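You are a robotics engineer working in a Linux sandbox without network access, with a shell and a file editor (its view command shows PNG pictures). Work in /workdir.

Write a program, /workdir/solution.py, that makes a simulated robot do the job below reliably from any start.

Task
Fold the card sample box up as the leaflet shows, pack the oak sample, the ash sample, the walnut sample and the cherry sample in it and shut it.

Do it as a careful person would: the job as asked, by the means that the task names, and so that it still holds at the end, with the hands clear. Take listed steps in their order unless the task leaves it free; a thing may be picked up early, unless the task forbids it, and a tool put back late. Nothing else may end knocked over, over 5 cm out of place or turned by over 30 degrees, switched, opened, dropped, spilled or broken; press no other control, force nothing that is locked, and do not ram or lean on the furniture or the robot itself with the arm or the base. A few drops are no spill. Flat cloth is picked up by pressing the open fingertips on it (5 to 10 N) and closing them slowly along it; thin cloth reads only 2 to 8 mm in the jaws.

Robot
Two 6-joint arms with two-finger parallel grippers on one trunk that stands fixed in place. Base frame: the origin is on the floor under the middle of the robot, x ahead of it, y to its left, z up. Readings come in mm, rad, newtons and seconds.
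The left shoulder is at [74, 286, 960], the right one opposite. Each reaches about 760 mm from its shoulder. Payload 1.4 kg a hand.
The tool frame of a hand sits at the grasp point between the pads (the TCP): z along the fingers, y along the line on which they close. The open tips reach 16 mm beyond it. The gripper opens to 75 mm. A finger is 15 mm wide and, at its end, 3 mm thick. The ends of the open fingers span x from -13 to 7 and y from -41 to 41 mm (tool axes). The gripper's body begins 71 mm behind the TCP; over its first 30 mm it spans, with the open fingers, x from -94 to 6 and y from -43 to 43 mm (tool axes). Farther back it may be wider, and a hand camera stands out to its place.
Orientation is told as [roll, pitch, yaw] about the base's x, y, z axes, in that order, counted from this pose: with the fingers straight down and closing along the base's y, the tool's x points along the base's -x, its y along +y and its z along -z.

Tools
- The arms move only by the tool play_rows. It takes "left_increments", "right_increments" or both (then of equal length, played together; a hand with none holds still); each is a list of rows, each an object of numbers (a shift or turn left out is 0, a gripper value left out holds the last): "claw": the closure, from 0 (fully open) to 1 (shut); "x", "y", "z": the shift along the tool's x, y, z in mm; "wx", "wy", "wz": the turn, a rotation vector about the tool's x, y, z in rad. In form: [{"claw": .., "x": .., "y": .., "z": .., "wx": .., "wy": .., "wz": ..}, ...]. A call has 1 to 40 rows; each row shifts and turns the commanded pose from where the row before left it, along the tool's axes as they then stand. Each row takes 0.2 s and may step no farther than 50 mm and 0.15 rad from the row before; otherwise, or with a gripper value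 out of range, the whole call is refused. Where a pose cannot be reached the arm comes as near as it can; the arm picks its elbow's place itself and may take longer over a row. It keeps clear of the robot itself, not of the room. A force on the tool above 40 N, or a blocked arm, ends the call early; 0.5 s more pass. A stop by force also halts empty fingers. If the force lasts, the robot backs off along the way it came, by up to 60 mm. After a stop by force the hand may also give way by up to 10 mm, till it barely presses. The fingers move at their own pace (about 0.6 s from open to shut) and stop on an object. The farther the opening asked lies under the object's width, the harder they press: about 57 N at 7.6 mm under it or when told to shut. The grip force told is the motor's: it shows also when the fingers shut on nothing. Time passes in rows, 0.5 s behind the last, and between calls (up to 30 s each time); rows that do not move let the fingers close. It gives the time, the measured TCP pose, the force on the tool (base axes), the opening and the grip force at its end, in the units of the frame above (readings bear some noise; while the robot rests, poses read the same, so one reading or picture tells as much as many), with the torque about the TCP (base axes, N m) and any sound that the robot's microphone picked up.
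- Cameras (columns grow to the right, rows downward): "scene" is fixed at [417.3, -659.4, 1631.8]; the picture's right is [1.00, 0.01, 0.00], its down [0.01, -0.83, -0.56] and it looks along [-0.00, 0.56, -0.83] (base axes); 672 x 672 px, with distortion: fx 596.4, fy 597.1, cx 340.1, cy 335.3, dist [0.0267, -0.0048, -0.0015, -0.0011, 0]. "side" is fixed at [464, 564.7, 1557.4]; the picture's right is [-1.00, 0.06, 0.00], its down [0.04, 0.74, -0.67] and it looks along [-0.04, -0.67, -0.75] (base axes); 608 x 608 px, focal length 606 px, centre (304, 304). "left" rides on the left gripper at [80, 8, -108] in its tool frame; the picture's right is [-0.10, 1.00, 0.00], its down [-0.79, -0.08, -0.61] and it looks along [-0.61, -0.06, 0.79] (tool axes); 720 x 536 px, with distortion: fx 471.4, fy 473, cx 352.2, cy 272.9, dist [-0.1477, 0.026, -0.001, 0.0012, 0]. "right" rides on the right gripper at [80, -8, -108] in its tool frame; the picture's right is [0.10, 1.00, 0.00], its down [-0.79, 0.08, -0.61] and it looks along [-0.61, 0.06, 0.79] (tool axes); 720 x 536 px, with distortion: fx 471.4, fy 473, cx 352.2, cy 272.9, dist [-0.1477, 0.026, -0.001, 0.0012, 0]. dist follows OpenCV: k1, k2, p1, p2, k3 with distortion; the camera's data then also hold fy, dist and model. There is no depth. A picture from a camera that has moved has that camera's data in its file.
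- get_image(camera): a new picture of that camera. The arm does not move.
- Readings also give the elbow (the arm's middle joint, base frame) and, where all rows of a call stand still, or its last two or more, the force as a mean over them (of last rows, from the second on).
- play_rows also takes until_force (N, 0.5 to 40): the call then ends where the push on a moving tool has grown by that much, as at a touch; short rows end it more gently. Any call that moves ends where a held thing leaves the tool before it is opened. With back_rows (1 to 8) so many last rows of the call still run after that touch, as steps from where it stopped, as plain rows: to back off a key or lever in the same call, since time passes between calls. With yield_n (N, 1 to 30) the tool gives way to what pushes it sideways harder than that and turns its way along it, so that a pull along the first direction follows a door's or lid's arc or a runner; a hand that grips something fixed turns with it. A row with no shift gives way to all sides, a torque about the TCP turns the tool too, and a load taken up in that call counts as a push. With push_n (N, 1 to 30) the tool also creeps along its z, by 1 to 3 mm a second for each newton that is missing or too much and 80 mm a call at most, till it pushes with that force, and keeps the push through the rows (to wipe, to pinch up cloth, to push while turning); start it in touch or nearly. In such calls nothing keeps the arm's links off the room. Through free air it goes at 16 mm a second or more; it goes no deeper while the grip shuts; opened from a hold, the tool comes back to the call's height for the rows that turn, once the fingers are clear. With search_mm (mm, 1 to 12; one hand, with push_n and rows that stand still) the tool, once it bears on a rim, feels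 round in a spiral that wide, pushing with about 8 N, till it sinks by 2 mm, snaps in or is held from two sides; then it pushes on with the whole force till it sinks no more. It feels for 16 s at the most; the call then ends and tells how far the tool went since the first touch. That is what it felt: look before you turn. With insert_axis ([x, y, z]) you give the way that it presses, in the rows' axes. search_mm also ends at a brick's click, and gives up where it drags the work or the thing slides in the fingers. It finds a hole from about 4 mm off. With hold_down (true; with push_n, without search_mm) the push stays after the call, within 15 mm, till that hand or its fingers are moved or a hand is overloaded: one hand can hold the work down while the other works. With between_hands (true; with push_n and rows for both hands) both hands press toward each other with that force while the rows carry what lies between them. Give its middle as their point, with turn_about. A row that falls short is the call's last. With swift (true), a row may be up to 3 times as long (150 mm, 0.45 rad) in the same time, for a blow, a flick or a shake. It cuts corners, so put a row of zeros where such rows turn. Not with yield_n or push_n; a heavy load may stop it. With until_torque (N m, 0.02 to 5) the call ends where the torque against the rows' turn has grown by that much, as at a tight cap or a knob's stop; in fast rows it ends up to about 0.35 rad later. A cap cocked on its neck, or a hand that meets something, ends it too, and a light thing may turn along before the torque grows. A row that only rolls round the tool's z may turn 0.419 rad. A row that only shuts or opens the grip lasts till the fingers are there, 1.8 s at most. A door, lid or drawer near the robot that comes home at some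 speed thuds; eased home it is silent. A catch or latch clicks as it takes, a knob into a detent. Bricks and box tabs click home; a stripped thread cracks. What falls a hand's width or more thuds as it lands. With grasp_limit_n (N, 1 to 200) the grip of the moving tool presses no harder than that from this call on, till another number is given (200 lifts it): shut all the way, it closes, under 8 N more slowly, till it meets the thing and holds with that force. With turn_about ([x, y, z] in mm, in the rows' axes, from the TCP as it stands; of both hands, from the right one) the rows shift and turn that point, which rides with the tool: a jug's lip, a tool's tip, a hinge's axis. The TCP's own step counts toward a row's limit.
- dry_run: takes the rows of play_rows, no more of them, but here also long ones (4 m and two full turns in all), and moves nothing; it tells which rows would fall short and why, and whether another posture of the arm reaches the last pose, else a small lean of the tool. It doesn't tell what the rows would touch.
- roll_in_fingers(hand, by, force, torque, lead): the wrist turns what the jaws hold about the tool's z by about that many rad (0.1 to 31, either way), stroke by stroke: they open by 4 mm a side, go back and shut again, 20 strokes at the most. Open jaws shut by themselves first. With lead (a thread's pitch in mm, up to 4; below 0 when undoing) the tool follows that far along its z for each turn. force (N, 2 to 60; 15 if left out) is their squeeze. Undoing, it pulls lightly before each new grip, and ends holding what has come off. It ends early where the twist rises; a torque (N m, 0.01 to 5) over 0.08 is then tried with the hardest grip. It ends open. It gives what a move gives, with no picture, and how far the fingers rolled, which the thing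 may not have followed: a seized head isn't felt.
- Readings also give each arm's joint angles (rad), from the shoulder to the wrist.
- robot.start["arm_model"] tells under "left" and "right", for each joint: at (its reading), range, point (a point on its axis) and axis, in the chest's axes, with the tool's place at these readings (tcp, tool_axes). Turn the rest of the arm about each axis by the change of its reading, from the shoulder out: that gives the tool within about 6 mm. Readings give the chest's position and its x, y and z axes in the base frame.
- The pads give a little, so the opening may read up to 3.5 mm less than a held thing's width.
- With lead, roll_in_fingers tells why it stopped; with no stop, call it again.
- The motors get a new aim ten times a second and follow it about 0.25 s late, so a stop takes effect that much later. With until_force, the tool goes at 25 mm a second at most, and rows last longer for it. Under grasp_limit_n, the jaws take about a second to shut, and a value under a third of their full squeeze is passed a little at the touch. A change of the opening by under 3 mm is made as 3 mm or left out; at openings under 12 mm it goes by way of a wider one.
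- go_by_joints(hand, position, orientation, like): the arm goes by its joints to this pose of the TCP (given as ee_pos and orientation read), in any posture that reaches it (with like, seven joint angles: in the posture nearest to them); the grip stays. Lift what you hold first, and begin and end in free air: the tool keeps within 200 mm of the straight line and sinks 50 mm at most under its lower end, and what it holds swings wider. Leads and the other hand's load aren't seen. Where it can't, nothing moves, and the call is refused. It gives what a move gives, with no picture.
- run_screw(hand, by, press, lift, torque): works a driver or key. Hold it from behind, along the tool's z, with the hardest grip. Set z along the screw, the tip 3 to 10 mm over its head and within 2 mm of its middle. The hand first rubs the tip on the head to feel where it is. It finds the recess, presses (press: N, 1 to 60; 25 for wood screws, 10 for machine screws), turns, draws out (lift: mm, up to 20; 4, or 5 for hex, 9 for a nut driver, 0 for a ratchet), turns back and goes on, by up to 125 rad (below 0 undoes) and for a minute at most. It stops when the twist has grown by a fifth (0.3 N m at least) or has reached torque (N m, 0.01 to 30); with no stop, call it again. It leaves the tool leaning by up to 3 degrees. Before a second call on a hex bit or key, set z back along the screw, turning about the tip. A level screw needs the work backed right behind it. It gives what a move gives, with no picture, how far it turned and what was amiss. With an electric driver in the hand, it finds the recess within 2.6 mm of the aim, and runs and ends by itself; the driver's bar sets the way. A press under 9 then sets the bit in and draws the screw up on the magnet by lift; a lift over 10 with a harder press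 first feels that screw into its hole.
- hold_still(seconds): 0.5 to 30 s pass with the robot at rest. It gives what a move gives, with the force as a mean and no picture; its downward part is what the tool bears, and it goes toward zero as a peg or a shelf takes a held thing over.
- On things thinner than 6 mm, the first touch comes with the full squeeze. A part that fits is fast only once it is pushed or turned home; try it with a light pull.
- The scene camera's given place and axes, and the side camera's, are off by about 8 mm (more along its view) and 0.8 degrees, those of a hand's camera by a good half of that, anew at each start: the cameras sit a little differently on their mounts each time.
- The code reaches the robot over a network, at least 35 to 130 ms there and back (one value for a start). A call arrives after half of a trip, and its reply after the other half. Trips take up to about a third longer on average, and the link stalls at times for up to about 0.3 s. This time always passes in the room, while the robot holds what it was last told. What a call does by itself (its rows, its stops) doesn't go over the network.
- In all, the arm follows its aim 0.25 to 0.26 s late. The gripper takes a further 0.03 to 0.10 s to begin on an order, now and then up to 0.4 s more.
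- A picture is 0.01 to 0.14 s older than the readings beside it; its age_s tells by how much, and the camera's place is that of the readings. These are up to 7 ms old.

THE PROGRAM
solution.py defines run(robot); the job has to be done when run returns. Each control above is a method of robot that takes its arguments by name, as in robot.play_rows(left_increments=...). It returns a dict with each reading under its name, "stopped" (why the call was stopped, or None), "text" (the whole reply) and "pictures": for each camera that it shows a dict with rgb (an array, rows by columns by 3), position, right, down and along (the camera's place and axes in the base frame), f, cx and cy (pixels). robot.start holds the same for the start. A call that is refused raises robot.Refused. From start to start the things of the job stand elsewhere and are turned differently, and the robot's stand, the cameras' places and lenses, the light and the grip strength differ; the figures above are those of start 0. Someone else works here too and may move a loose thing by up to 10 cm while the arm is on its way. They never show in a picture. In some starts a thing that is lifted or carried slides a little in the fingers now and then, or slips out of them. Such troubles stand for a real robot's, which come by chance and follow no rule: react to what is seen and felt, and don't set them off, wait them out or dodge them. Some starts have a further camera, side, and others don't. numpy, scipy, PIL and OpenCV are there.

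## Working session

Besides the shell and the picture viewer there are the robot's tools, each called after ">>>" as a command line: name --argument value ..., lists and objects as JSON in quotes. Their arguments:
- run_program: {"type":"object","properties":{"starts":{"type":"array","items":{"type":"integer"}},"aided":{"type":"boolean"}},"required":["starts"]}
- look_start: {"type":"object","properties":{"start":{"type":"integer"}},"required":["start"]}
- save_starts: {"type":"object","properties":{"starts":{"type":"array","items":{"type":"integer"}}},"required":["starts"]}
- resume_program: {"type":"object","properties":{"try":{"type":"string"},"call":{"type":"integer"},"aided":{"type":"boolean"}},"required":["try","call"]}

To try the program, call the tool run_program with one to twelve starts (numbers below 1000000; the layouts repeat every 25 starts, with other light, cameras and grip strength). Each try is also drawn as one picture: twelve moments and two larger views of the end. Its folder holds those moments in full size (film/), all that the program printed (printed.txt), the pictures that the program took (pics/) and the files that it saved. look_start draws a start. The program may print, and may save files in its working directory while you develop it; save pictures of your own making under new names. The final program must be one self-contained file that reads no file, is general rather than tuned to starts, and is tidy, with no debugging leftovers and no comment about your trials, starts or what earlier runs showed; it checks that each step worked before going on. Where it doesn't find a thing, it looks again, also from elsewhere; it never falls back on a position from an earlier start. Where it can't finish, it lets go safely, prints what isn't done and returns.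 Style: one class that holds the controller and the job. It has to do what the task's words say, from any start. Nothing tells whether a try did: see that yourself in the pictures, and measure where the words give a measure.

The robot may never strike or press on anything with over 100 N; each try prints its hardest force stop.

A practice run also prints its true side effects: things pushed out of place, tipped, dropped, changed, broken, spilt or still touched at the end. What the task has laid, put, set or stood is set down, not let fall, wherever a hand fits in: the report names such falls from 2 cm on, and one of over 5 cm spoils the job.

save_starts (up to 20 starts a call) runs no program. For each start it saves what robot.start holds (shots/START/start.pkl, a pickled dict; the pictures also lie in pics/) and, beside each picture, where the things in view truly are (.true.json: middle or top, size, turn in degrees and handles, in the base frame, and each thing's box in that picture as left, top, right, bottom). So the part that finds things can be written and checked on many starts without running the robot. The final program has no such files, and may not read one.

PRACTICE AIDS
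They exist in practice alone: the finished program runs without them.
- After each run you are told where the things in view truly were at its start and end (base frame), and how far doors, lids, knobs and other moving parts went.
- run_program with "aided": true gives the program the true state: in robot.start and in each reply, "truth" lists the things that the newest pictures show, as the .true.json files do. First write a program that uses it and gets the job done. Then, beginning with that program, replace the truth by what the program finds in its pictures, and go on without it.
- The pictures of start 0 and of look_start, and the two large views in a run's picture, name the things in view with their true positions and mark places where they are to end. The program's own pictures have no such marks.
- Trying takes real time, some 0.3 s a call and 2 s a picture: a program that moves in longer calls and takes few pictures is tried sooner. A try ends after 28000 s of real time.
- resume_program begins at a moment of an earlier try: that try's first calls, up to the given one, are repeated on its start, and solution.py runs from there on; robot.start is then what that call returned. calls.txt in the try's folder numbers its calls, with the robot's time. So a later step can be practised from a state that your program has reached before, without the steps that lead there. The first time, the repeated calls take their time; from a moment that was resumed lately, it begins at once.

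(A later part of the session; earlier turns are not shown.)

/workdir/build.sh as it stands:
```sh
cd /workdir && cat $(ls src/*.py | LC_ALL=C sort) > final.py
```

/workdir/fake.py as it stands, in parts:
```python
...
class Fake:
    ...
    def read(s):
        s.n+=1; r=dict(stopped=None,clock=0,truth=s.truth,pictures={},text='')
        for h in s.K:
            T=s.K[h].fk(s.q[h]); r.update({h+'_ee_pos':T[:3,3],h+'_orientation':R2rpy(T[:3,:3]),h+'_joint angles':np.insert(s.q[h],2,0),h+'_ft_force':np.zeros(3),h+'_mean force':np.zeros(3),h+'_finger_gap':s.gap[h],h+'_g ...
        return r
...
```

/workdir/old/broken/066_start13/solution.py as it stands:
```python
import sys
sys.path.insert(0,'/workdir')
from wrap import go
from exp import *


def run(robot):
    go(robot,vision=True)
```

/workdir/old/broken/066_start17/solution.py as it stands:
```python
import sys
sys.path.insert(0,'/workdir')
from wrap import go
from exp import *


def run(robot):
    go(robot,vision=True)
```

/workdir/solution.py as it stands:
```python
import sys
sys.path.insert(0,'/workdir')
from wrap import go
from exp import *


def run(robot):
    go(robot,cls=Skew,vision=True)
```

```bash
cd /workdir; wc -l src/* final.py final_089.py
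```

```text
   312 src/1_head.py
   239 src/2_arm.py
   203 src/3_sight.py
    72 src/3b_track.py
    41 src/4_calib.py
    47 src/5_spot.py
   139 src/6_survey.py
   136 src/7_samples.py
   446 src/8_fold.py
   142 src/9_job.py
  1777 final.py
  1746 final_089.py
  5300 total
```

```bash
cd /workdir && sh build.sh && cp final.py solution.py && cp final.py final_095.py && rm -rf src_095 && cp -r src src_095 && python3 -c "import ast;ast.parse(open('solution.py').read())" && awk 'length>120' solution.py | wc -l && grep -nE "open\(|pickle|truth|imwrite|import " solution.py; diff final_089.py final.py; grep -E "lifts|shut>|folded, packed" runs/094_start623/log.txt | tail -5 | cut -c1-200
```

```text
0
9:import re
10:from collections import namedtuple
11:from contextlib import suppress
12:from itertools import product
13:from types import SimpleNamespace
15:import cv2
16:import numpy as np
17:from scipy.ndimage import gaussian_filter1d, map_coordinates, uniform_filter1d
18:from scipy.optimize import least_squares, lsq_linear
19:from scipy.spatial import ConvexHull
20:from scipy.spatial.transform import Rotation
78a79,80
> SPRUNG = {'back wall': 57, 'lid': 54}
> SHUT = {'back wall': 88, 'lid': 95, 'flap': 85, 'far wing': 92, 'near wing': 92}
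234a237,246
> def rough_guesses(hinges):
>     """Coarse steps through all that one hinge can do, or the front's or the back's chain of hinges."""
>     pairs = product(range(0, 96, 5), repeat=2)
>     if hinges == ROLL:
>         return [dict(zip(ROLL, (wall, inner ** 2 / 90, inner))) for wall, inner in pairs]
>     if hinges == BACK:
>         return [dict(zip(BACK, pair)) for pair in pairs] + [SHUT]
>     return [{hinges[0]: angle} for angle in range(0, 126, 3)]
> 
> 
292a305
>         self.lifts = dict.fromkeys(HINGES, 0)
495a509,512
>     def working_point(self, hand):
>         """Where the point that the hand works with truly is."""
>         return carry(self.true_pose(hand), self.arms[hand].way.at)
> 
499c516
<         miss = carry(arm.way.pose, arm.way.at) - carry(self.true_pose(hand), arm.way.at)
---
>         miss = carry(arm.way.pose, arm.way.at) - self.working_point(hand)
755,757c772,774
<     def scan(self, probes, ranges, inertia=0):
<         """Try these angles of these hinges; keep those that put card, light, shade and edges where they are seen."""
<         names, panels = riding_on(ranges), self.posed(self.place, self.angles)
---
>     def scan(self, probes, guesses, inertia=0):
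>         """Try these sets of hinge angles; keep the one that puts card, light, shade and edges where they are seen."""
>         names, panels = riding_on(guesses[0]), self.posed(self.place, self.angles)
774,776d790
<         guesses = [dict(zip(ranges, angles)) for angles in product(*ranges.values())]
<         if 'front wall' in ranges and 'inner wall' in ranges:
<             guesses = [{**guess, 'wall top': guess['inner wall'] ** 2 / 90} for guess in guesses]
790,792c804,806
<             self.scan(probes, {name: self.angles[name] + np.arange(-24, 25, 3)}, 0.5)
<         if chief:
<             self.scan(probes, {name: range(0, 96, 5) if chief[1:] else range(0, 126, 3) for name in chief})
---
>             self.scan(probes, [{name: self.angles[name] + change} for change in range(-24, 25, 3)], 0.5)
>         if hinges:
>             self.scan(probes, rough_guesses(hinges))
796c810,814
<             self.scan(probes, {name: angles}, 0.2 if name in hinges else 0.5)
---
>             self.scan(probes, [{name: angle} for angle in angles], 0.2 if name in hinges else 0.5)
>         if hinges == BACK:
>             wall, lid, flap = (self.angles[name] for name in (*BACK, 'flap'))
>             self.scan(probes, [{'back wall': wall + shift, 'lid': lid - 1.25 * shift + more, 'flap': flap + bend}
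>                                for shift, more, bend in product(range(-18, 19, 3), (-2, 0, 2), (-12, 0, 12))], 0.1)
1281c1299,1302
<         """Take a raised edge on the outer pad of the open jaws and push it over to the angle `top`."""
---
>         """Take a raised edge on the outer pad of the open jaws and push it over to the angle `top`.
> 
>         A tip that stalls above the crease has borne too low on the card; the next pass goes higher.
>         """
1293c1314
<             return self.way(np.r_[point[:2], max(point[2], 3)], down * cos(lean) - side * sin(lean),
---
>             return self.way(np.r_[point[:2], max(point[2], 3) + self.lifts[name]], down * cos(lean) - side * sin(lean),
1316a1338,1339
>         if (carry(invert(self.box_frame()), self.working_point(hand)) - hinge) @ outward > -6:
>             self.lifts[name] += 10
1553c1576
<             reach = np.interp(wall, [80, 90], [22, reach])
---
>             reach = np.interp(total - self.angles['lid'], [90, 100], [15, reach])
1561c1584
<         pose[:3, 3] -= local[contact, 2] * lid[:3, 2]
---
>         pose[:3, 3] += self.lifts['lid'] * UP - local[contact, 2] * lid[:3, 2]
1565c1588,1594
<         """Lower the lid against a stop, bend the flap in by its edge, guide it past the front wall and press."""
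---
>         """Lower the lid against a stop, bend the flap in by its edge, guide it past the front wall and press.
> 
>         A lid that has sprung open again is soft in its own crease, so it is pushed there until the back wall stands.
>         The last press feels how high the hand truly is, which sets the height of the next try.
>         """
>         if self.angles['lid'] > 20:
>             self.angles.update(SPRUNG)
1578c1607
<             return (carry(self.true_pose(rear), way.at) - carry(way.pose, way.at))[2]
---
>             return (self.working_point(rear) - carry(way.pose, way.at))[2]
1603a1633
>         lift = self.lifts['lid'] + lid_lag() - 4
1604a1635
>         self.lifts['lid'] = np.clip(lift, -5, 10)
1729c1760
<         self.step('shutting the box', lambda: self.lid_turn() > 176, self.shut, lambda: self.look(BACK))
---
>         self.step('shutting the box', lambda: self.lid_turn() > 176, self.shut, lambda: self.look(BACK), tries=6)
1524 shut> [11,19,0] flap=43 | bw+16 lid-17 flap+8 Fw-6
   lifts {'lid': 5}
1590 shut> [9,13,1] bw=88 lid=95 flap=85 fbe=90 nbe=90 | flap-14 Fw-13 nbe-9
   lifts {'lid': 0}
The box is folded, packed and shut.
```

>>> run_program --starts '[723,706,707,710,712,716]'

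```text
start 723: the program ran to its end; ended at 2279 s after 1419 calls; force stops 0; side effects: none; picture: runs/095_start723/film.png
truly, at the start (base frame, mm): card sample box middle [461.0, -178.0, 741.0], turned -40.0 degrees; oak sample middle [621.0, -424.0, 748.0], turned 17.0 degrees; card sample box inside top [462.0, -177.0, 743.0], turned -40.0 degrees; ash sample middle [421.0, -472.0, 748.0], turned -24.0 degrees; walnut sample middle [353.0, 194.0, 748.0], turned -75.0 degrees; cherry sample middle [493.0, 341.0, 748.0], turned 152.0 degrees; card sample box wall top middle [378.0, -276.0, 741.0], turned to -0.0 degrees (shut 90.0, open 0.0); card sample box front wall middle [396.0, -255.0, 741.0], turned to -0.0 degrees (shut 90.0, open 0.0); card sample box inner wall middle [361.0, -297.0, 741.0], turned to 0.0 degrees (shut 90.0, open 0.0); card sample box left front ear middle [306.0, -182.0, 741.0], turned to -0.0 degrees (shut 90.0, open 0.0); card sample box right front ear middle [483.0, -331.0, 741.0], turned to -0.0 degrees (shut 90.0, open 0.0); card sample box left side middle [372.0, -103.0, 741.0], turned to 0.0 degrees (shut 90.0, open 0.0); card sample box right side middle [549.0, -252.0, 741.0], turned to 0.0 degrees (shut 90.0, open 0.0); card sample box back wall middle [526.0, -101.0, 741.0], turned to -0.0 degrees (shut 90.0, open 0.0); card sample box left back ear middle [437.0, -27.0, 741.0], turned to 0.0 degrees (shut 90.0, open 0.0); card sample box right back ear middle [614.0, -176.0, 741.0], turned to 0.0 degrees (shut 90.0, open 0.0)
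truly, at the end (base frame, mm): card sample box middle [401.0, -98.0, 741.0], turned 7.0 degrees; card sample box wall top middle [409.0, -171.0, 790.0], turned to 88.1 degrees (shut 90.0, open 0.0); card sample box front wall middle [410.0, -174.0, 766.0], turned to 89.4 degrees (shut 90.0, open 0.0); card sample box inner wall middle [409.0, -167.0, 766.0], turned to 91.1 degrees (shut 90.0, open 0.0); card sample box lid middle [400.0, -91.0, 786.0], turned to 95.1 degrees (shut 90.0, open 0.0); card sample box left side middle [310.0, -109.0, 766.0], turned to 89.7 degrees (shut 90.0, open 0.0); card sample box left lid wing middle [315.0, -103.0, 768.0], turned to 95.3 degrees (shut 90.0, open 0.0); card sample box back wall middle [391.0, -21.0, 766.0], turned to 87.6 degrees (shut 90.0, open 0.0); card sample box right lid wing middle [485.0, -83.0, 768.0], turned to 94.5 degrees (shut 90.0, open 0.0); card sample box right side middle [492.0, -87.0, 766.0], turned to 89.7 degrees (shut 90.0, open 0.0)
truly, parts that move: card sample box wall top turns from 90 (shut) to 0 (open) degrees: -0 at the start, -0.5 to 89.8 on the way, 88.1 at the end; card sample box front wall turns from 90 (shut) to 0 (open) degrees: -0 at the start, -0.1 to 90.7 on the way, 89.4 at the end; card sample box inner wall turns from 90 (shut) to 0 (open) degrees: 0 at the start, 0 to 127.4 on the way, 91.1 at the end; card sample box left front ear turns from 90 (shut) to 0 (open) degrees: -0 at the start, -27.6 to 164.8 on the way, 89.6 at the end; card sample box right front ear turns from 90 (shut) to 0 (open) degrees: -0 at the start, -17.5 to 164.6 on the way, 89.6 at the end; card sample box left side turns from 90 (shut) to 0 (open) degrees: 0 at the start, 0 to 146.5 on the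 way, 89.7 at the end; card sample box right side turns from 90 (shut) to 0 (open) degrees: 0 at the start, 0 to 142.6 on the way, 89.7 at the end; card sample box back wall turns from 90 (shut) to 0 (open) degrees: -0 at the start, -0 to 90.5 on the way, 87.6 at the end
The box is folded, packed and shut.

start 706: the program ran to its end; ended at 2083 s after 1289 calls; force stops 0; side effects: none; picture: runs/095_start706/film.png
truly, at the start (base frame, mm): card sample box middle [391.0, -31.0, 741.0], turned -6.0 degrees; oak sample middle [589.0, -332.0, 748.0], turned 140.0 degrees; card sample box inside top [391.0, -29.0, 743.0], turned -6.0 degrees; ash sample middle [398.0, -295.0, 748.0], turned 46.0 degrees; walnut sample middle [460.0, 360.0, 748.0], turned 170.0 degrees; cherry sample middle [354.0, 374.0, 748.0], turned -96.0 degrees; card sample box left front ear middle [265.0, -120.0, 741.0], turned to -0.0 degrees (shut 90.0, open 0.0); card sample box lid flap middle [421.0, 255.0, 741.0], turned to 0.0 degrees (shut 90.0, open 0.0); card sample box lid middle [412.0, 165.0, 741.0], turned to 0.0 degrees (shut 90.0, open 0.0); card sample box front wall middle [380.0, -131.0, 741.0], turned to -0.0 degrees (shut 90.0, open 0.0); card sample box wall top middle [377.0, -158.0, 741.0], turned to -0.0 degrees (shut 90.0, open 0.0); card sample box left lid wing middle [307.0, 179.0, 741.0], turned to 0.0 degrees (shut 90.0, open 0.0); card sample box inner wall middle [375.0, -185.0, 741.0], turned to 0.0 degrees (shut 90.0, open 0.0); card sample box left side middle [276.0, -18.0, 741.0], turned to 0.0 degrees (shut 90.0, open 0.0); card sample box right lid wing middle [517.0, 156.0, 741.0], turned to 0.0 degrees (shut 90.0,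 open 0.0); card sample box back wall middle [401.0, 70.0, 741.0], turned to -0.0 degrees (shut 90.0, open 0.0)
truly, at the end (base frame, mm): card sample box middle [388.0, -103.0, 741.0], turned 4.0 degrees; card sample box wall top middle [393.0, -177.0, 790.0], turned to 89.1 degrees (shut 90.0, open 0.0); card sample box front wall middle [394.0, -180.0, 766.0], turned to 89.4 degrees (shut 90.0, open 0.0); card sample box inner wall middle [393.0, -173.0, 766.0], turned to 90.0 degrees (shut 90.0, open 0.0); card sample box lid middle [387.0, -96.0, 786.0], turned to 95.1 degrees (shut 90.0, open 0.0); card sample box left side middle [297.0, -110.0, 766.0], turned to 89.7 degrees (shut 90.0, open 0.0); card sample box left lid wing middle [303.0, -105.0, 768.0], turned to 95.5 degrees (shut 90.0, open 0.0); card sample box back wall middle [382.0, -26.0, 766.0], turned to 87.6 degrees (shut 90.0, open 0.0); card sample box right side middle [479.0, -97.0, 766.0], turned to 89.7 degrees (shut 90.0, open 0.0); sample box leaflet middle [670.0, -51.0, 873.0], turned -82.0 degrees
truly, parts that move: card sample box left front ear turns from 90 (shut) to 0 (open) degrees: -0 at the start, -36.8 to 158.9 on the way, 89.6 at the end; card sample box lid flap turns from 90 (shut) to 0 (open) degrees: 0 at the start, 0 to 112 on the way, 84.6 at the end; card sample box lid turns from 90 (shut) to 0 (open) degrees: 0 at the start, -2.6 to 95.1 on the way, 95.1 at the end; card sample box front wall turns from 90 (shut) to 0 (open) degrees: -0 at the start, -0.1 to 90.6 on the way, 89.4 at the end; card sample box wall top turns from 90 (shut) to 0 (open) degrees: -0 at the start, -0.4 to 89.6 on the way, 89.1 at the end; card sample box left lid wing turns from 90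 (shut) to 0 (open) degrees: 0 at the start, 0 to 171.8 on the way, 95.5 at the end; card sample box inner wall turns from 90 (shut) to 0 (open) degrees: 0 at the start, 0 to 128.4 on the way, 90 at the end; card sample box left side turns from 90 (shut) to 0 (open) degrees: 0 at the start, 0 to 149.5 on the way, 89.7 at the end
The box is folded, packed and shut.

start 707: the program ran to its end; ended at 2039 s after 1220 calls; force stops 0; side effects: none; picture: runs/095_start707/film.png
truly, at the start (base frame, mm): card sample box middle [411.0, -67.0, 741.0], turned 21.0 degrees; oak sample middle [446.0, -445.0, 748.0], turned 107.0 degrees; card sample box inside top [411.0, -66.0, 743.0], turned 21.0 degrees; ash sample middle [512.0, -525.0, 748.0], turned 65.0 degrees; walnut sample middle [336.0, 342.0, 748.0], turned -62.0 degrees; cherry sample middle [497.0, 273.0, 748.0], turned -97.0 degrees; card sample box left side middle [303.0, -109.0, 741.0], turned to 0.0 degrees (shut 90.0, open 0.0); card sample box left front ear middle [340.0, -204.0, 741.0], turned to -0.0 degrees (shut 90.0, open 0.0); card sample box left back ear middle [267.0, -15.0, 741.0], turned to 0.0 degrees (shut 90.0, open 0.0); card sample box front wall middle [447.0, -161.0, 741.0], turned to -0.0 degrees (shut 90.0, open 0.0); card sample box wall top middle [457.0, -187.0, 741.0], turned to -0.0 degrees (shut 90.0, open 0.0); card sample box inner wall middle [467.0, -212.0, 741.0], turned to 0.0 degrees (shut 90.0, open 0.0); card sample box back wall middle [375.0, 27.0, 741.0], turned to -0.0 degrees (shut 90.0, open 0.0); card sample box lid flap middle [308.0, 201.0, 741.0], turned to 0.0 degrees (shut 90.0, open 0.0); card sample box left lid wing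 middle [241.0, 81.0, 741.0], turned to 0.0 degrees (shut 90.0, open 0.0); card sample box right side middle [519.0, -26.0, 741.0], turned to 0.0 degrees (shut 90.0, open 0.0)
truly, at the end (base frame, mm): card sample box middle [398.0, -100.0, 741.0], turned 6.0 degrees; card sample box wall top middle [406.0, -173.0, 790.0], turned to 88.3 degrees (shut 90.0, open 0.0); card sample box front wall middle [406.0, -176.0, 766.0], turned to 89.4 degrees (shut 90.0, open 0.0); card sample box inner wall middle [406.0, -169.0, 766.0], turned to 90.9 degrees (shut 90.0, open 0.0); card sample box lid middle [397.0, -93.0, 786.0], turned to 95.1 degrees (shut 90.0, open 0.0); card sample box left side middle [307.0, -110.0, 766.0], turned to 89.7 degrees (shut 90.0, open 0.0); card sample box left lid wing middle [312.0, -104.0, 768.0], turned to 93.8 degrees (shut 90.0, open 0.0); card sample box back wall middle [389.0, -23.0, 766.0], turned to 87.5 degrees (shut 90.0, open 0.0); card sample box right side middle [489.0, -89.0, 766.0], turned to 89.7 degrees (shut 90.0, open 0.0); sample box leaflet middle [742.0, -245.0, 873.0], turned -100.0 degrees
truly, parts that move: card sample box left side turns from 90 (shut) to 0 (open) degrees: 0 at the start, 0 to 147 on the way, 89.7 at the end; card sample box left front ear turns from 90 (shut) to 0 (open) degrees: -0 at the start, -27.9 to 167.3 on the way, 89.6 at the end; card sample box left back ear turns from 90 (shut) to 0 (open) degrees: 0 at the start, -27.9 to 156.4 on the way, 89.4 at the end; card sample box front wall turns from 90 (shut) to 0 (open) degrees: -0 at the start, -0.1 to 90.6 on the way, 89.4 at the end; card sample box wall top turns from 90 (shut) to 0 (open) degrees: -0 at the start, -0.5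 to 89.5 on the way, 88.3 at the end; card sample box inner wall turns from 90 (shut) to 0 (open) degrees: 0 at the start, 0 to 127.9 on the way, 90.9 at the end; card sample box back wall turns from 90 (shut) to 0 (open) degrees: -0 at the start, -0.1 to 90.5 on the way, 87.5 at the end; card sample box lid flap turns from 90 (shut) to 0 (open) degrees: 0 at the start, 0 to 110.4 on the way, 84.6 at the end
The box is folded, packed and shut.

start 710: the program ran to its end; ended at 2116 s after 1250 calls; force stops 0; side effects: none; picture: runs/095_start710/film.png
truly, at the start (base frame, mm): card sample box middle [463.0, -30.0, 741.0], turned -14.0 degrees; oak sample middle [412.0, -383.0, 748.0], turned -138.0 degrees; card sample box inside top [463.0, -28.0, 743.0], turned -14.0 degrees; ash sample middle [717.0, -310.0, 748.0], turned 111.0 degrees; walnut sample middle [605.0, 448.0, 748.0], turned -19.0 degrees; cherry sample middle [465.0, 336.0, 748.0], turned -115.0 degrees; card sample box inner wall middle [425.0, -180.0, 741.0], turned to 0.0 degrees (shut 90.0, open 0.0); card sample box left front ear middle [326.0, -101.0, 741.0], turned to -0.0 degrees (shut 90.0, open 0.0); card sample box wall top middle [431.0, -154.0, 741.0], turned to -0.0 degrees (shut 90.0, open 0.0); card sample box front wall middle [438.0, -127.0, 741.0], turned to -0.0 degrees (shut 90.0, open 0.0); card sample box left side middle [351.0, -1.0, 741.0], turned to 0.0 degrees (shut 90.0, open 0.0); card sample box right front ear middle [550.0, -157.0, 741.0], turned to -0.0 degrees (shut 90.0, open 0.0); card sample box left back ear middle [375.0, 96.0, 741.0], turned to 0.0 degrees (shut 90.0, open 0.0); card sample box right side middle [575.0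, -58.0, 741.0], turned to 0.0 degrees (shut 90.0, open 0.0); card sample box left lid wing middle [409.0, 189.0, 741.0], turned to 0.0 degrees (shut 90.0, open 0.0); card sample box back wall middle [487.0, 68.0, 741.0], turned to -0.0 degrees (shut 90.0, open 0.0)
truly, at the end (base frame, mm): card sample box middle [396.0, -109.0, 741.0], turned 5.0 degrees; card sample box wall top middle [403.0, -182.0, 790.0], turned to 89.0 degrees (shut 90.0, open 0.0); card sample box front wall middle [403.0, -185.0, 766.0], turned to 89.4 degrees (shut 90.0, open 0.0); card sample box inner wall middle [402.0, -178.0, 766.0], turned to 90.2 degrees (shut 90.0, open 0.0); card sample box lid middle [395.0, -102.0, 787.0], turned to 94.8 degrees (shut 90.0, open 0.0); card sample box left side middle [305.0, -117.0, 766.0], turned to 89.7 degrees (shut 90.0, open 0.0); card sample box left lid wing middle [310.0, -111.0, 768.0], turned to 93.7 degrees (shut 90.0, open 0.0); card sample box back wall middle [389.0, -31.0, 766.0], turned to 87.5 degrees (shut 90.0, open 0.0); card sample box right side middle [487.0, -100.0, 766.0], turned to 89.7 degrees (shut 90.0, open 0.0)
truly, parts that move: card sample box inner wall turns from 90 (shut) to 0 (open) degrees: 0 at the start, 0 to 128.1 on the way, 90.2 at the end; card sample box left front ear turns from 90 (shut) to 0 (open) degrees: -0 at the start, -28.5 to 160.1 on the way, 89.6 at the end; card sample box wall top turns from 90 (shut) to 0 (open) degrees: -0 at the start, -0.6 to 89.6 on the way, 89 at the end; card sample box front wall turns from 90 (shut) to 0 (open) degrees: -0 at the start, -0.2 to 90.6 on the way, 89.4 at the end; card sample box left side turns from 90 (shut) to 0 (open) degrees: 0 at the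 start, 0 to 147.2 on the way, 89.7 at the end; card sample box right front ear turns from 90 (shut) to 0 (open) degrees: -0 at the start, -17.1 to 164.1 on the way, 89.6 at the end; card sample box left back ear turns from 90 (shut) to 0 (open) degrees: 0 at the start, -28.5 to 159.6 on the way, 89.4 at the end; card sample box right side turns from 90 (shut) to 0 (open) degrees: 0 at the start, 0 to 142.7 on the way, 89.7 at the end
The box is folded, packed and shut.

start 712: the program ran to its end; ended at 2216 s after 1320 calls; force stops 0; side effects: none; picture: runs/095_start712/film.png
truly, at the start (base frame, mm): card sample box middle [445.0, -132.0, 741.0], turned 14.0 degrees; oak sample middle [467.0, -399.0, 748.0], turned -169.0 degrees; card sample box inside top [445.0, -130.0, 743.0], turned 14.0 degrees; ash sample middle [367.0, -400.0, 748.0], turned 130.0 degrees; walnut sample middle [411.0, 349.0, 748.0], turned 45.0 degrees; cherry sample middle [485.0, 234.0, 748.0], turned 20.0 degrees; card sample box left side middle [333.0, -160.0, 741.0], turned to 0.0 degrees (shut 90.0, open 0.0); card sample box left front ear middle [358.0, -259.0, 741.0], turned to -0.0 degrees (shut 90.0, open 0.0); card sample box left lid wing middle [294.0, 36.0, 741.0], turned to 0.0 degrees (shut 90.0, open 0.0); card sample box lid flap middle [374.0, 147.0, 741.0], turned to 0.0 degrees (shut 90.0, open 0.0); card sample box lid middle [397.0, 59.0, 741.0], turned to 0.0 degrees (shut 90.0, open 0.0); card sample box front wall middle [470.0, -229.0, 741.0], turned to -0.0 degrees (shut 90.0, open 0.0); card sample box left back ear middle [308.0, -63.0, 741.0], turned to 0.0 degrees (shut 90.0, open 0.0); card sample box wall top middle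 [477.0, -256.0, 741.0], turned to -0.0 degrees (shut 90.0, open 0.0); card sample box back wall middle [420.0, -34.0, 741.0], turned to -0.0 degrees (shut 90.0, open 0.0); card sample box inner wall middle [483.0, -282.0, 741.0], turned to 0.0 degrees (shut 90.0, open 0.0)
truly, at the end (base frame, mm): card sample box middle [397.0, -103.0, 741.0], turned 4.0 degrees; card sample box wall top middle [402.0, -177.0, 790.0], turned to 88.3 degrees (shut 90.0, open 0.0); card sample box front wall middle [402.0, -180.0, 766.0], turned to 89.4 degrees (shut 90.0, open 0.0); card sample box inner wall middle [401.0, -173.0, 766.0], turned to 90.8 degrees (shut 90.0, open 0.0); card sample box lid middle [396.0, -96.0, 786.0], turned to 95.1 degrees (shut 90.0, open 0.0); card sample box left side middle [305.0, -109.0, 766.0], turned to 89.7 degrees (shut 90.0, open 0.0); card sample box left lid wing middle [310.0, -104.0, 768.0], turned to 91.4 degrees (shut 90.0, open 0.0); card sample box back wall middle [391.0, -26.0, 766.0], turned to 87.6 degrees (shut 90.0, open 0.0); card sample box right side middle [488.0, -97.0, 766.0], turned to 89.7 degrees (shut 90.0, open 0.0); sample box leaflet middle [750.0, -22.0, 873.0], turned -97.0 degrees
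truly, parts that move: card sample box left side turns from 90 (shut) to 0 (open) degrees: 0 at the start, 0 to 146.9 on the way, 89.7 at the end; card sample box left front ear turns from 90 (shut) to 0 (open) degrees: -0 at the start, -27.9 to 167.1 on the way, 89.6 at the end; card sample box left lid wing turns from 90 (shut) to 0 (open) degrees: 0 at the start, 0 to 171.5 on the way, 91.4 at the end; card sample box lid flap turns from 90 (shut) to 0 (open) degrees: 0 at the start, 0 to 108.2 on the way, 84.6 at the end; card sample box lid turns from 90 (shut) to 0 (open) degrees: 0 at the start, -2.6 to 95.1 on the way, 95.1 at the end; card sample box front wall turns from 90 (shut) to 0 (open) degrees: -0 at the start, -0.1 to 90.7 on the way, 89.4 at the end; card sample box left back ear turns from 90 (shut) to 0 (open) degrees: 0 at the start, -27.9 to 157.4 on the way, 89.5 at the end; card sample box wall top turns from 90 (shut) to 0 (open) degrees: -0 at the start, -0.5 to 89.7 on the way, 88.3 at the end
The box is folded, packed and shut.

start 716: the program ran to its end; ended at 2206 s after 1341 calls; force stops 0; side effects: none; picture: runs/095_start716/film.png
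truly, at the start (base frame, mm): card sample box middle [461.0, -120.0, 741.0], turned 138.0 degrees; oak sample middle [391.0, -466.0, 748.0], turned 53.0 degrees; card sample box inside top [460.0, -121.0, 743.0], turned 138.0 degrees; ash sample middle [557.0, -433.0, 748.0], turned -152.0 degrees; walnut sample middle [355.0, 116.0, 748.0], turned 178.0 degrees; cherry sample middle [472.0, 186.0, 748.0], turned -127.0 degrees; card sample box right side middle [375.0, -42.0, 741.0], turned to 0.0 degrees (shut 90.0, open 0.0); card sample box right back ear middle [308.0, -116.0, 741.0], turned to 0.0 degrees (shut 90.0, open 0.0); card sample box lid middle [329.0, -265.0, 741.0], turned to -0.0 degrees (shut 90.0, open 0.0); card sample box back wall middle [393.0, -194.0, 741.0], turned to -0.0 degrees (shut 90.0, open 0.0); card sample box left lid wing middle [405.0, -338.0, 741.0], turned to 0.0 degrees (shut 90.0, open 0.0); card sample box lid flap middle [267.0, -332.0, 741.0], turned to 0.0 degrees (shut 90.0, open 0.0); card sample box right front ear middle [444.0, 34.0, 741.0], turned to -0.0 degrees (shut 90.0, open 0.0); card sample box right lid wing middle [249.0, -196.0, 741.0], turned to 0.0 degrees (shut 90.0, open 0.0); card sample box left back ear middle [479.0, -272.0, 741.0], turned to 0.0 degrees (shut 90.0, open 0.0); card sample box left side middle [546.0, -198.0, 741.0], turned to 0.0 degrees (shut 90.0, open 0.0)
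truly, at the end (base frame, mm): card sample box middle [390.0, 99.0, 741.0], turned 177.0 degrees; card sample box wall top middle [394.0, 173.0, 790.0], turned to 86.7 degrees (shut 90.0, open 0.0); card sample box front wall middle [394.0, 176.0, 766.0], turned to 89.4 degrees (shut 90.0, open 0.0); card sample box inner wall middle [394.0, 169.0, 766.0], turned to 92.5 degrees (shut 90.0, open 0.0); card sample box lid middle [390.0, 92.0, 787.0], turned to 94.8 degrees (shut 90.0, open 0.0); card sample box right side middle [299.0, 104.0, 766.0], turned to 89.7 degrees (shut 90.0, open 0.0); card sample box right lid wing middle [304.0, 99.0, 768.0], turned to 94.1 degrees (shut 90.0, open 0.0); card sample box back wall middle [386.0, 22.0, 766.0], turned to 87.5 degrees (shut 90.0, open 0.0); card sample box right back ear middle [322.0, 29.0, 766.0], turned to 89.4 degrees (shut 90.0, open 0.0); card sample box left side middle [482.0, 95.0, 766.0], turned to 89.7 degrees (shut 90.0, open 0.0); sample box leaflet middle [799.0, -122.0, 873.0], turned -90.0 degrees
truly, parts that move: card sample box right side turns from 90 (shut) to 0 (open) degrees: 0 at the start, 0 to 148.6 on the way, 89.7 at the end; card sample box right back ear turns from 90 (shut) to 0 (open) degrees: 0 at the start, -33.3 to 156.4 on the way, 89.4 at the end; card sample box lid turns from 90 (shut) to 0 (open) degrees: -0 at the start, -0 to 95.1 on the way, 94.8 at the end; card sample box back wall turns from 90 (shut) to 0 (open) degrees: -0 at the start, -0 to 90.5 on the way, 87.5 at the end; card sample box left lid wing turns from 90 (shut) to 0 (open) degrees: 0 at the start, 0 to 169.5 on the way, 94.5 at the end; card sample box lid flap turns from 90 (shut) to 0 (open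) degrees: 0 at the start, 0 to 118.3 on the way, 84.9 at the end; card sample box right front ear turns from 90 (shut) to 0 (open) degrees: -0 at the start, -33.4 to 159 on the way, 89.6 at the end; card sample box right lid wing turns from 90 (shut) to 0 (open) degrees: 0 at the start, 0 to 168.1 on the way, 94.1 at the end
The box is folded, packed and shut.
```

```bash
cd /workdir && cat mo.py | head -30; for s in 723 706 707 710 712 716; do echo "== $s"; cat runs/095_start$s/printed.txt; done; python3 mo.py 095:723/right/-2: 095:706/right/-2: 095:707/right/-2: 095:710/right/-2: 095:712/right/-2: 095:716/left/-2:
```

```text
import sys,cv2,numpy as np,glob
# python3 mo.py RUN:START/cam/a-b ... : montage of a run's pictures (index into the camera's list)
ims=[]
for a in sys.argv[1:]:
    rs,cam,rng=a.split('/'); r,s=rs.split(':')
    fs=sorted(glob.glob('runs/%03d_start%s/pics/*_%s.png'%(int(r),s,cam)),key=lambda f:int(f.split('/')[-1].split('_')[0]))
    i,j=rng.split(':'); 
    for f in fs[int(i):(int(j) if j else None)]:
        im=cv2.imread(f)
        if cam=='scene': im=im[170:470,130:530]
        im=cv2.resize(im,(480,360)); cv2.putText(im,s+' '+f.split('/')[-1][:-4],(5,20),0,.6,(0,0,255),2); ims.append(im)
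n=3 if len(ims)<=9 else 4
while len(ims)%n: ims.append(ims[0]*0)
cv2.imwrite('v/a.png',np.vstack([np.hstack(ims[i:i+n]) for i in range(0,len(ims),n)]))
== 723
The box is folded, packed and shut.
== 706
The box is folded, packed and shut.
== 707
The box is folded, packed and shut.
== 710
The box is folded, packed and shut.
== 712
The box is folded, packed and shut.
== 716
The box is folded, packed and shut.
```

View /workdir/v/a.png

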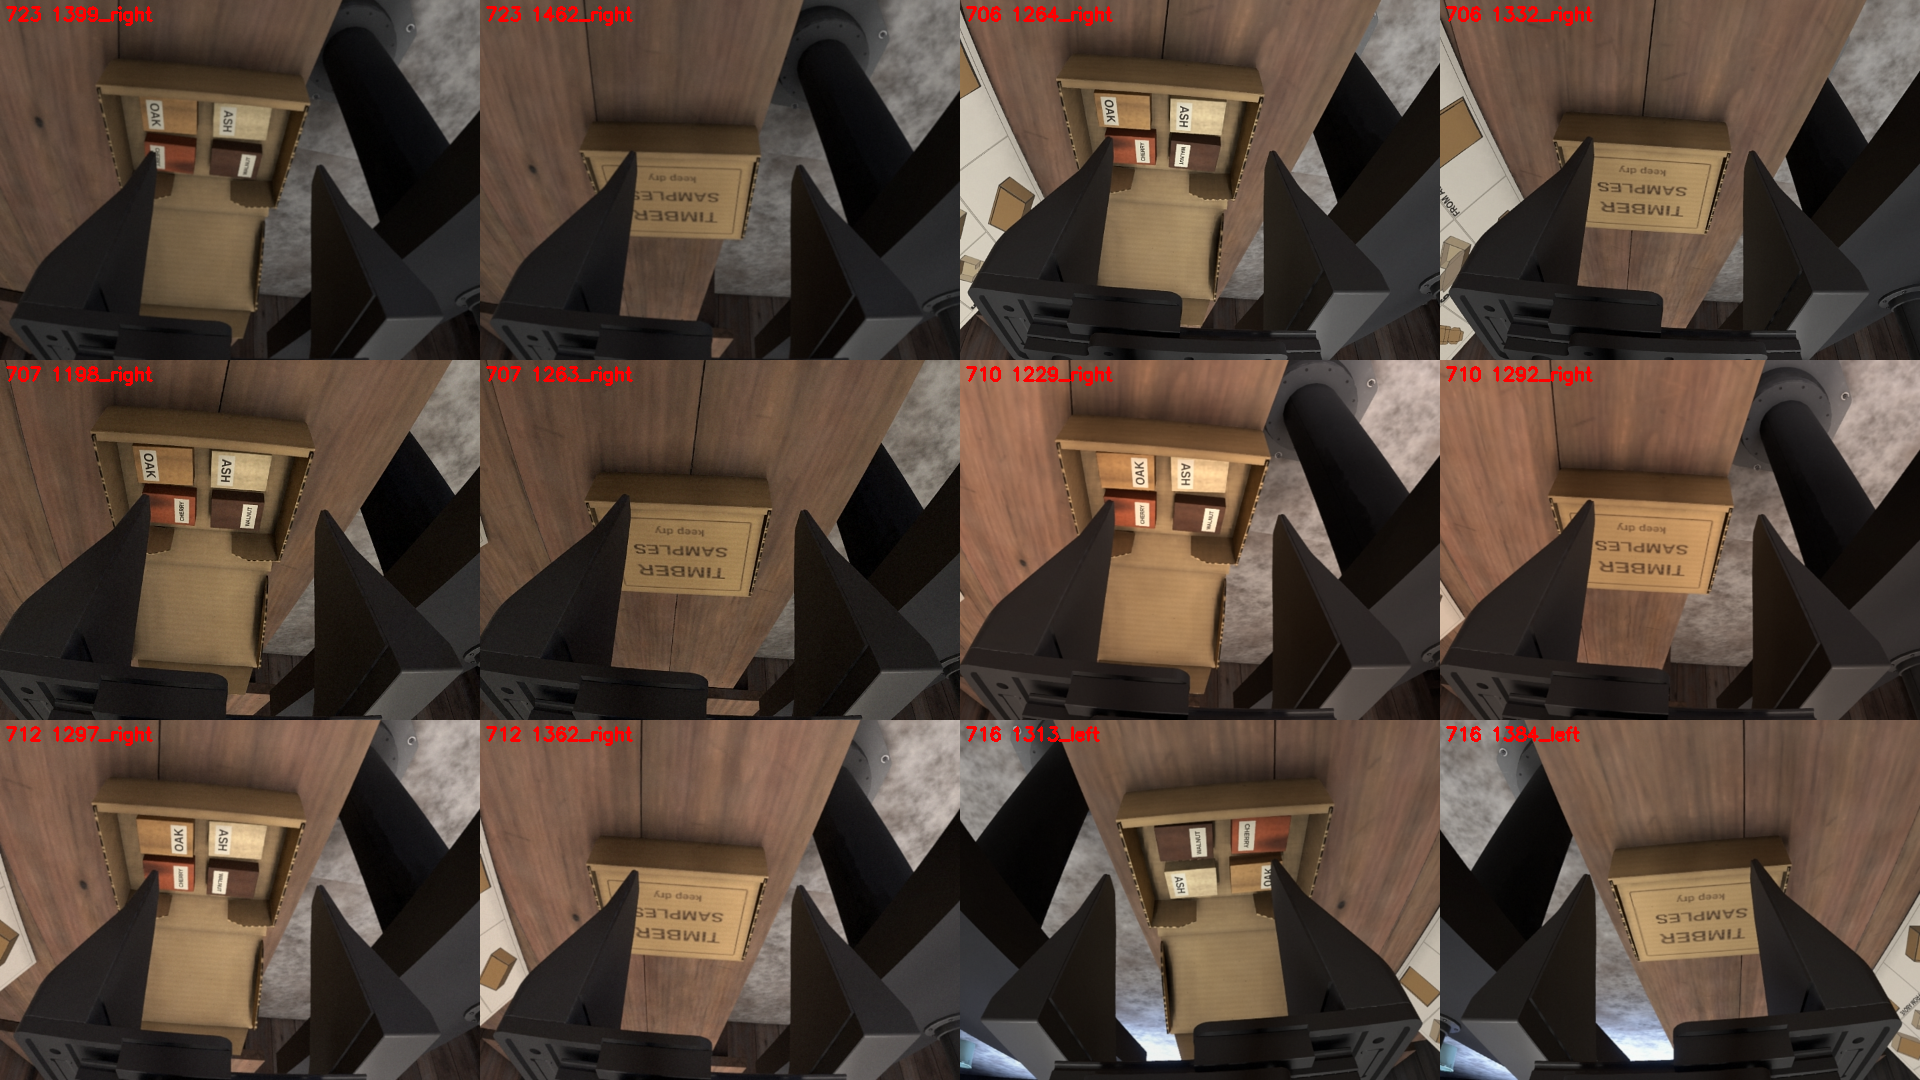

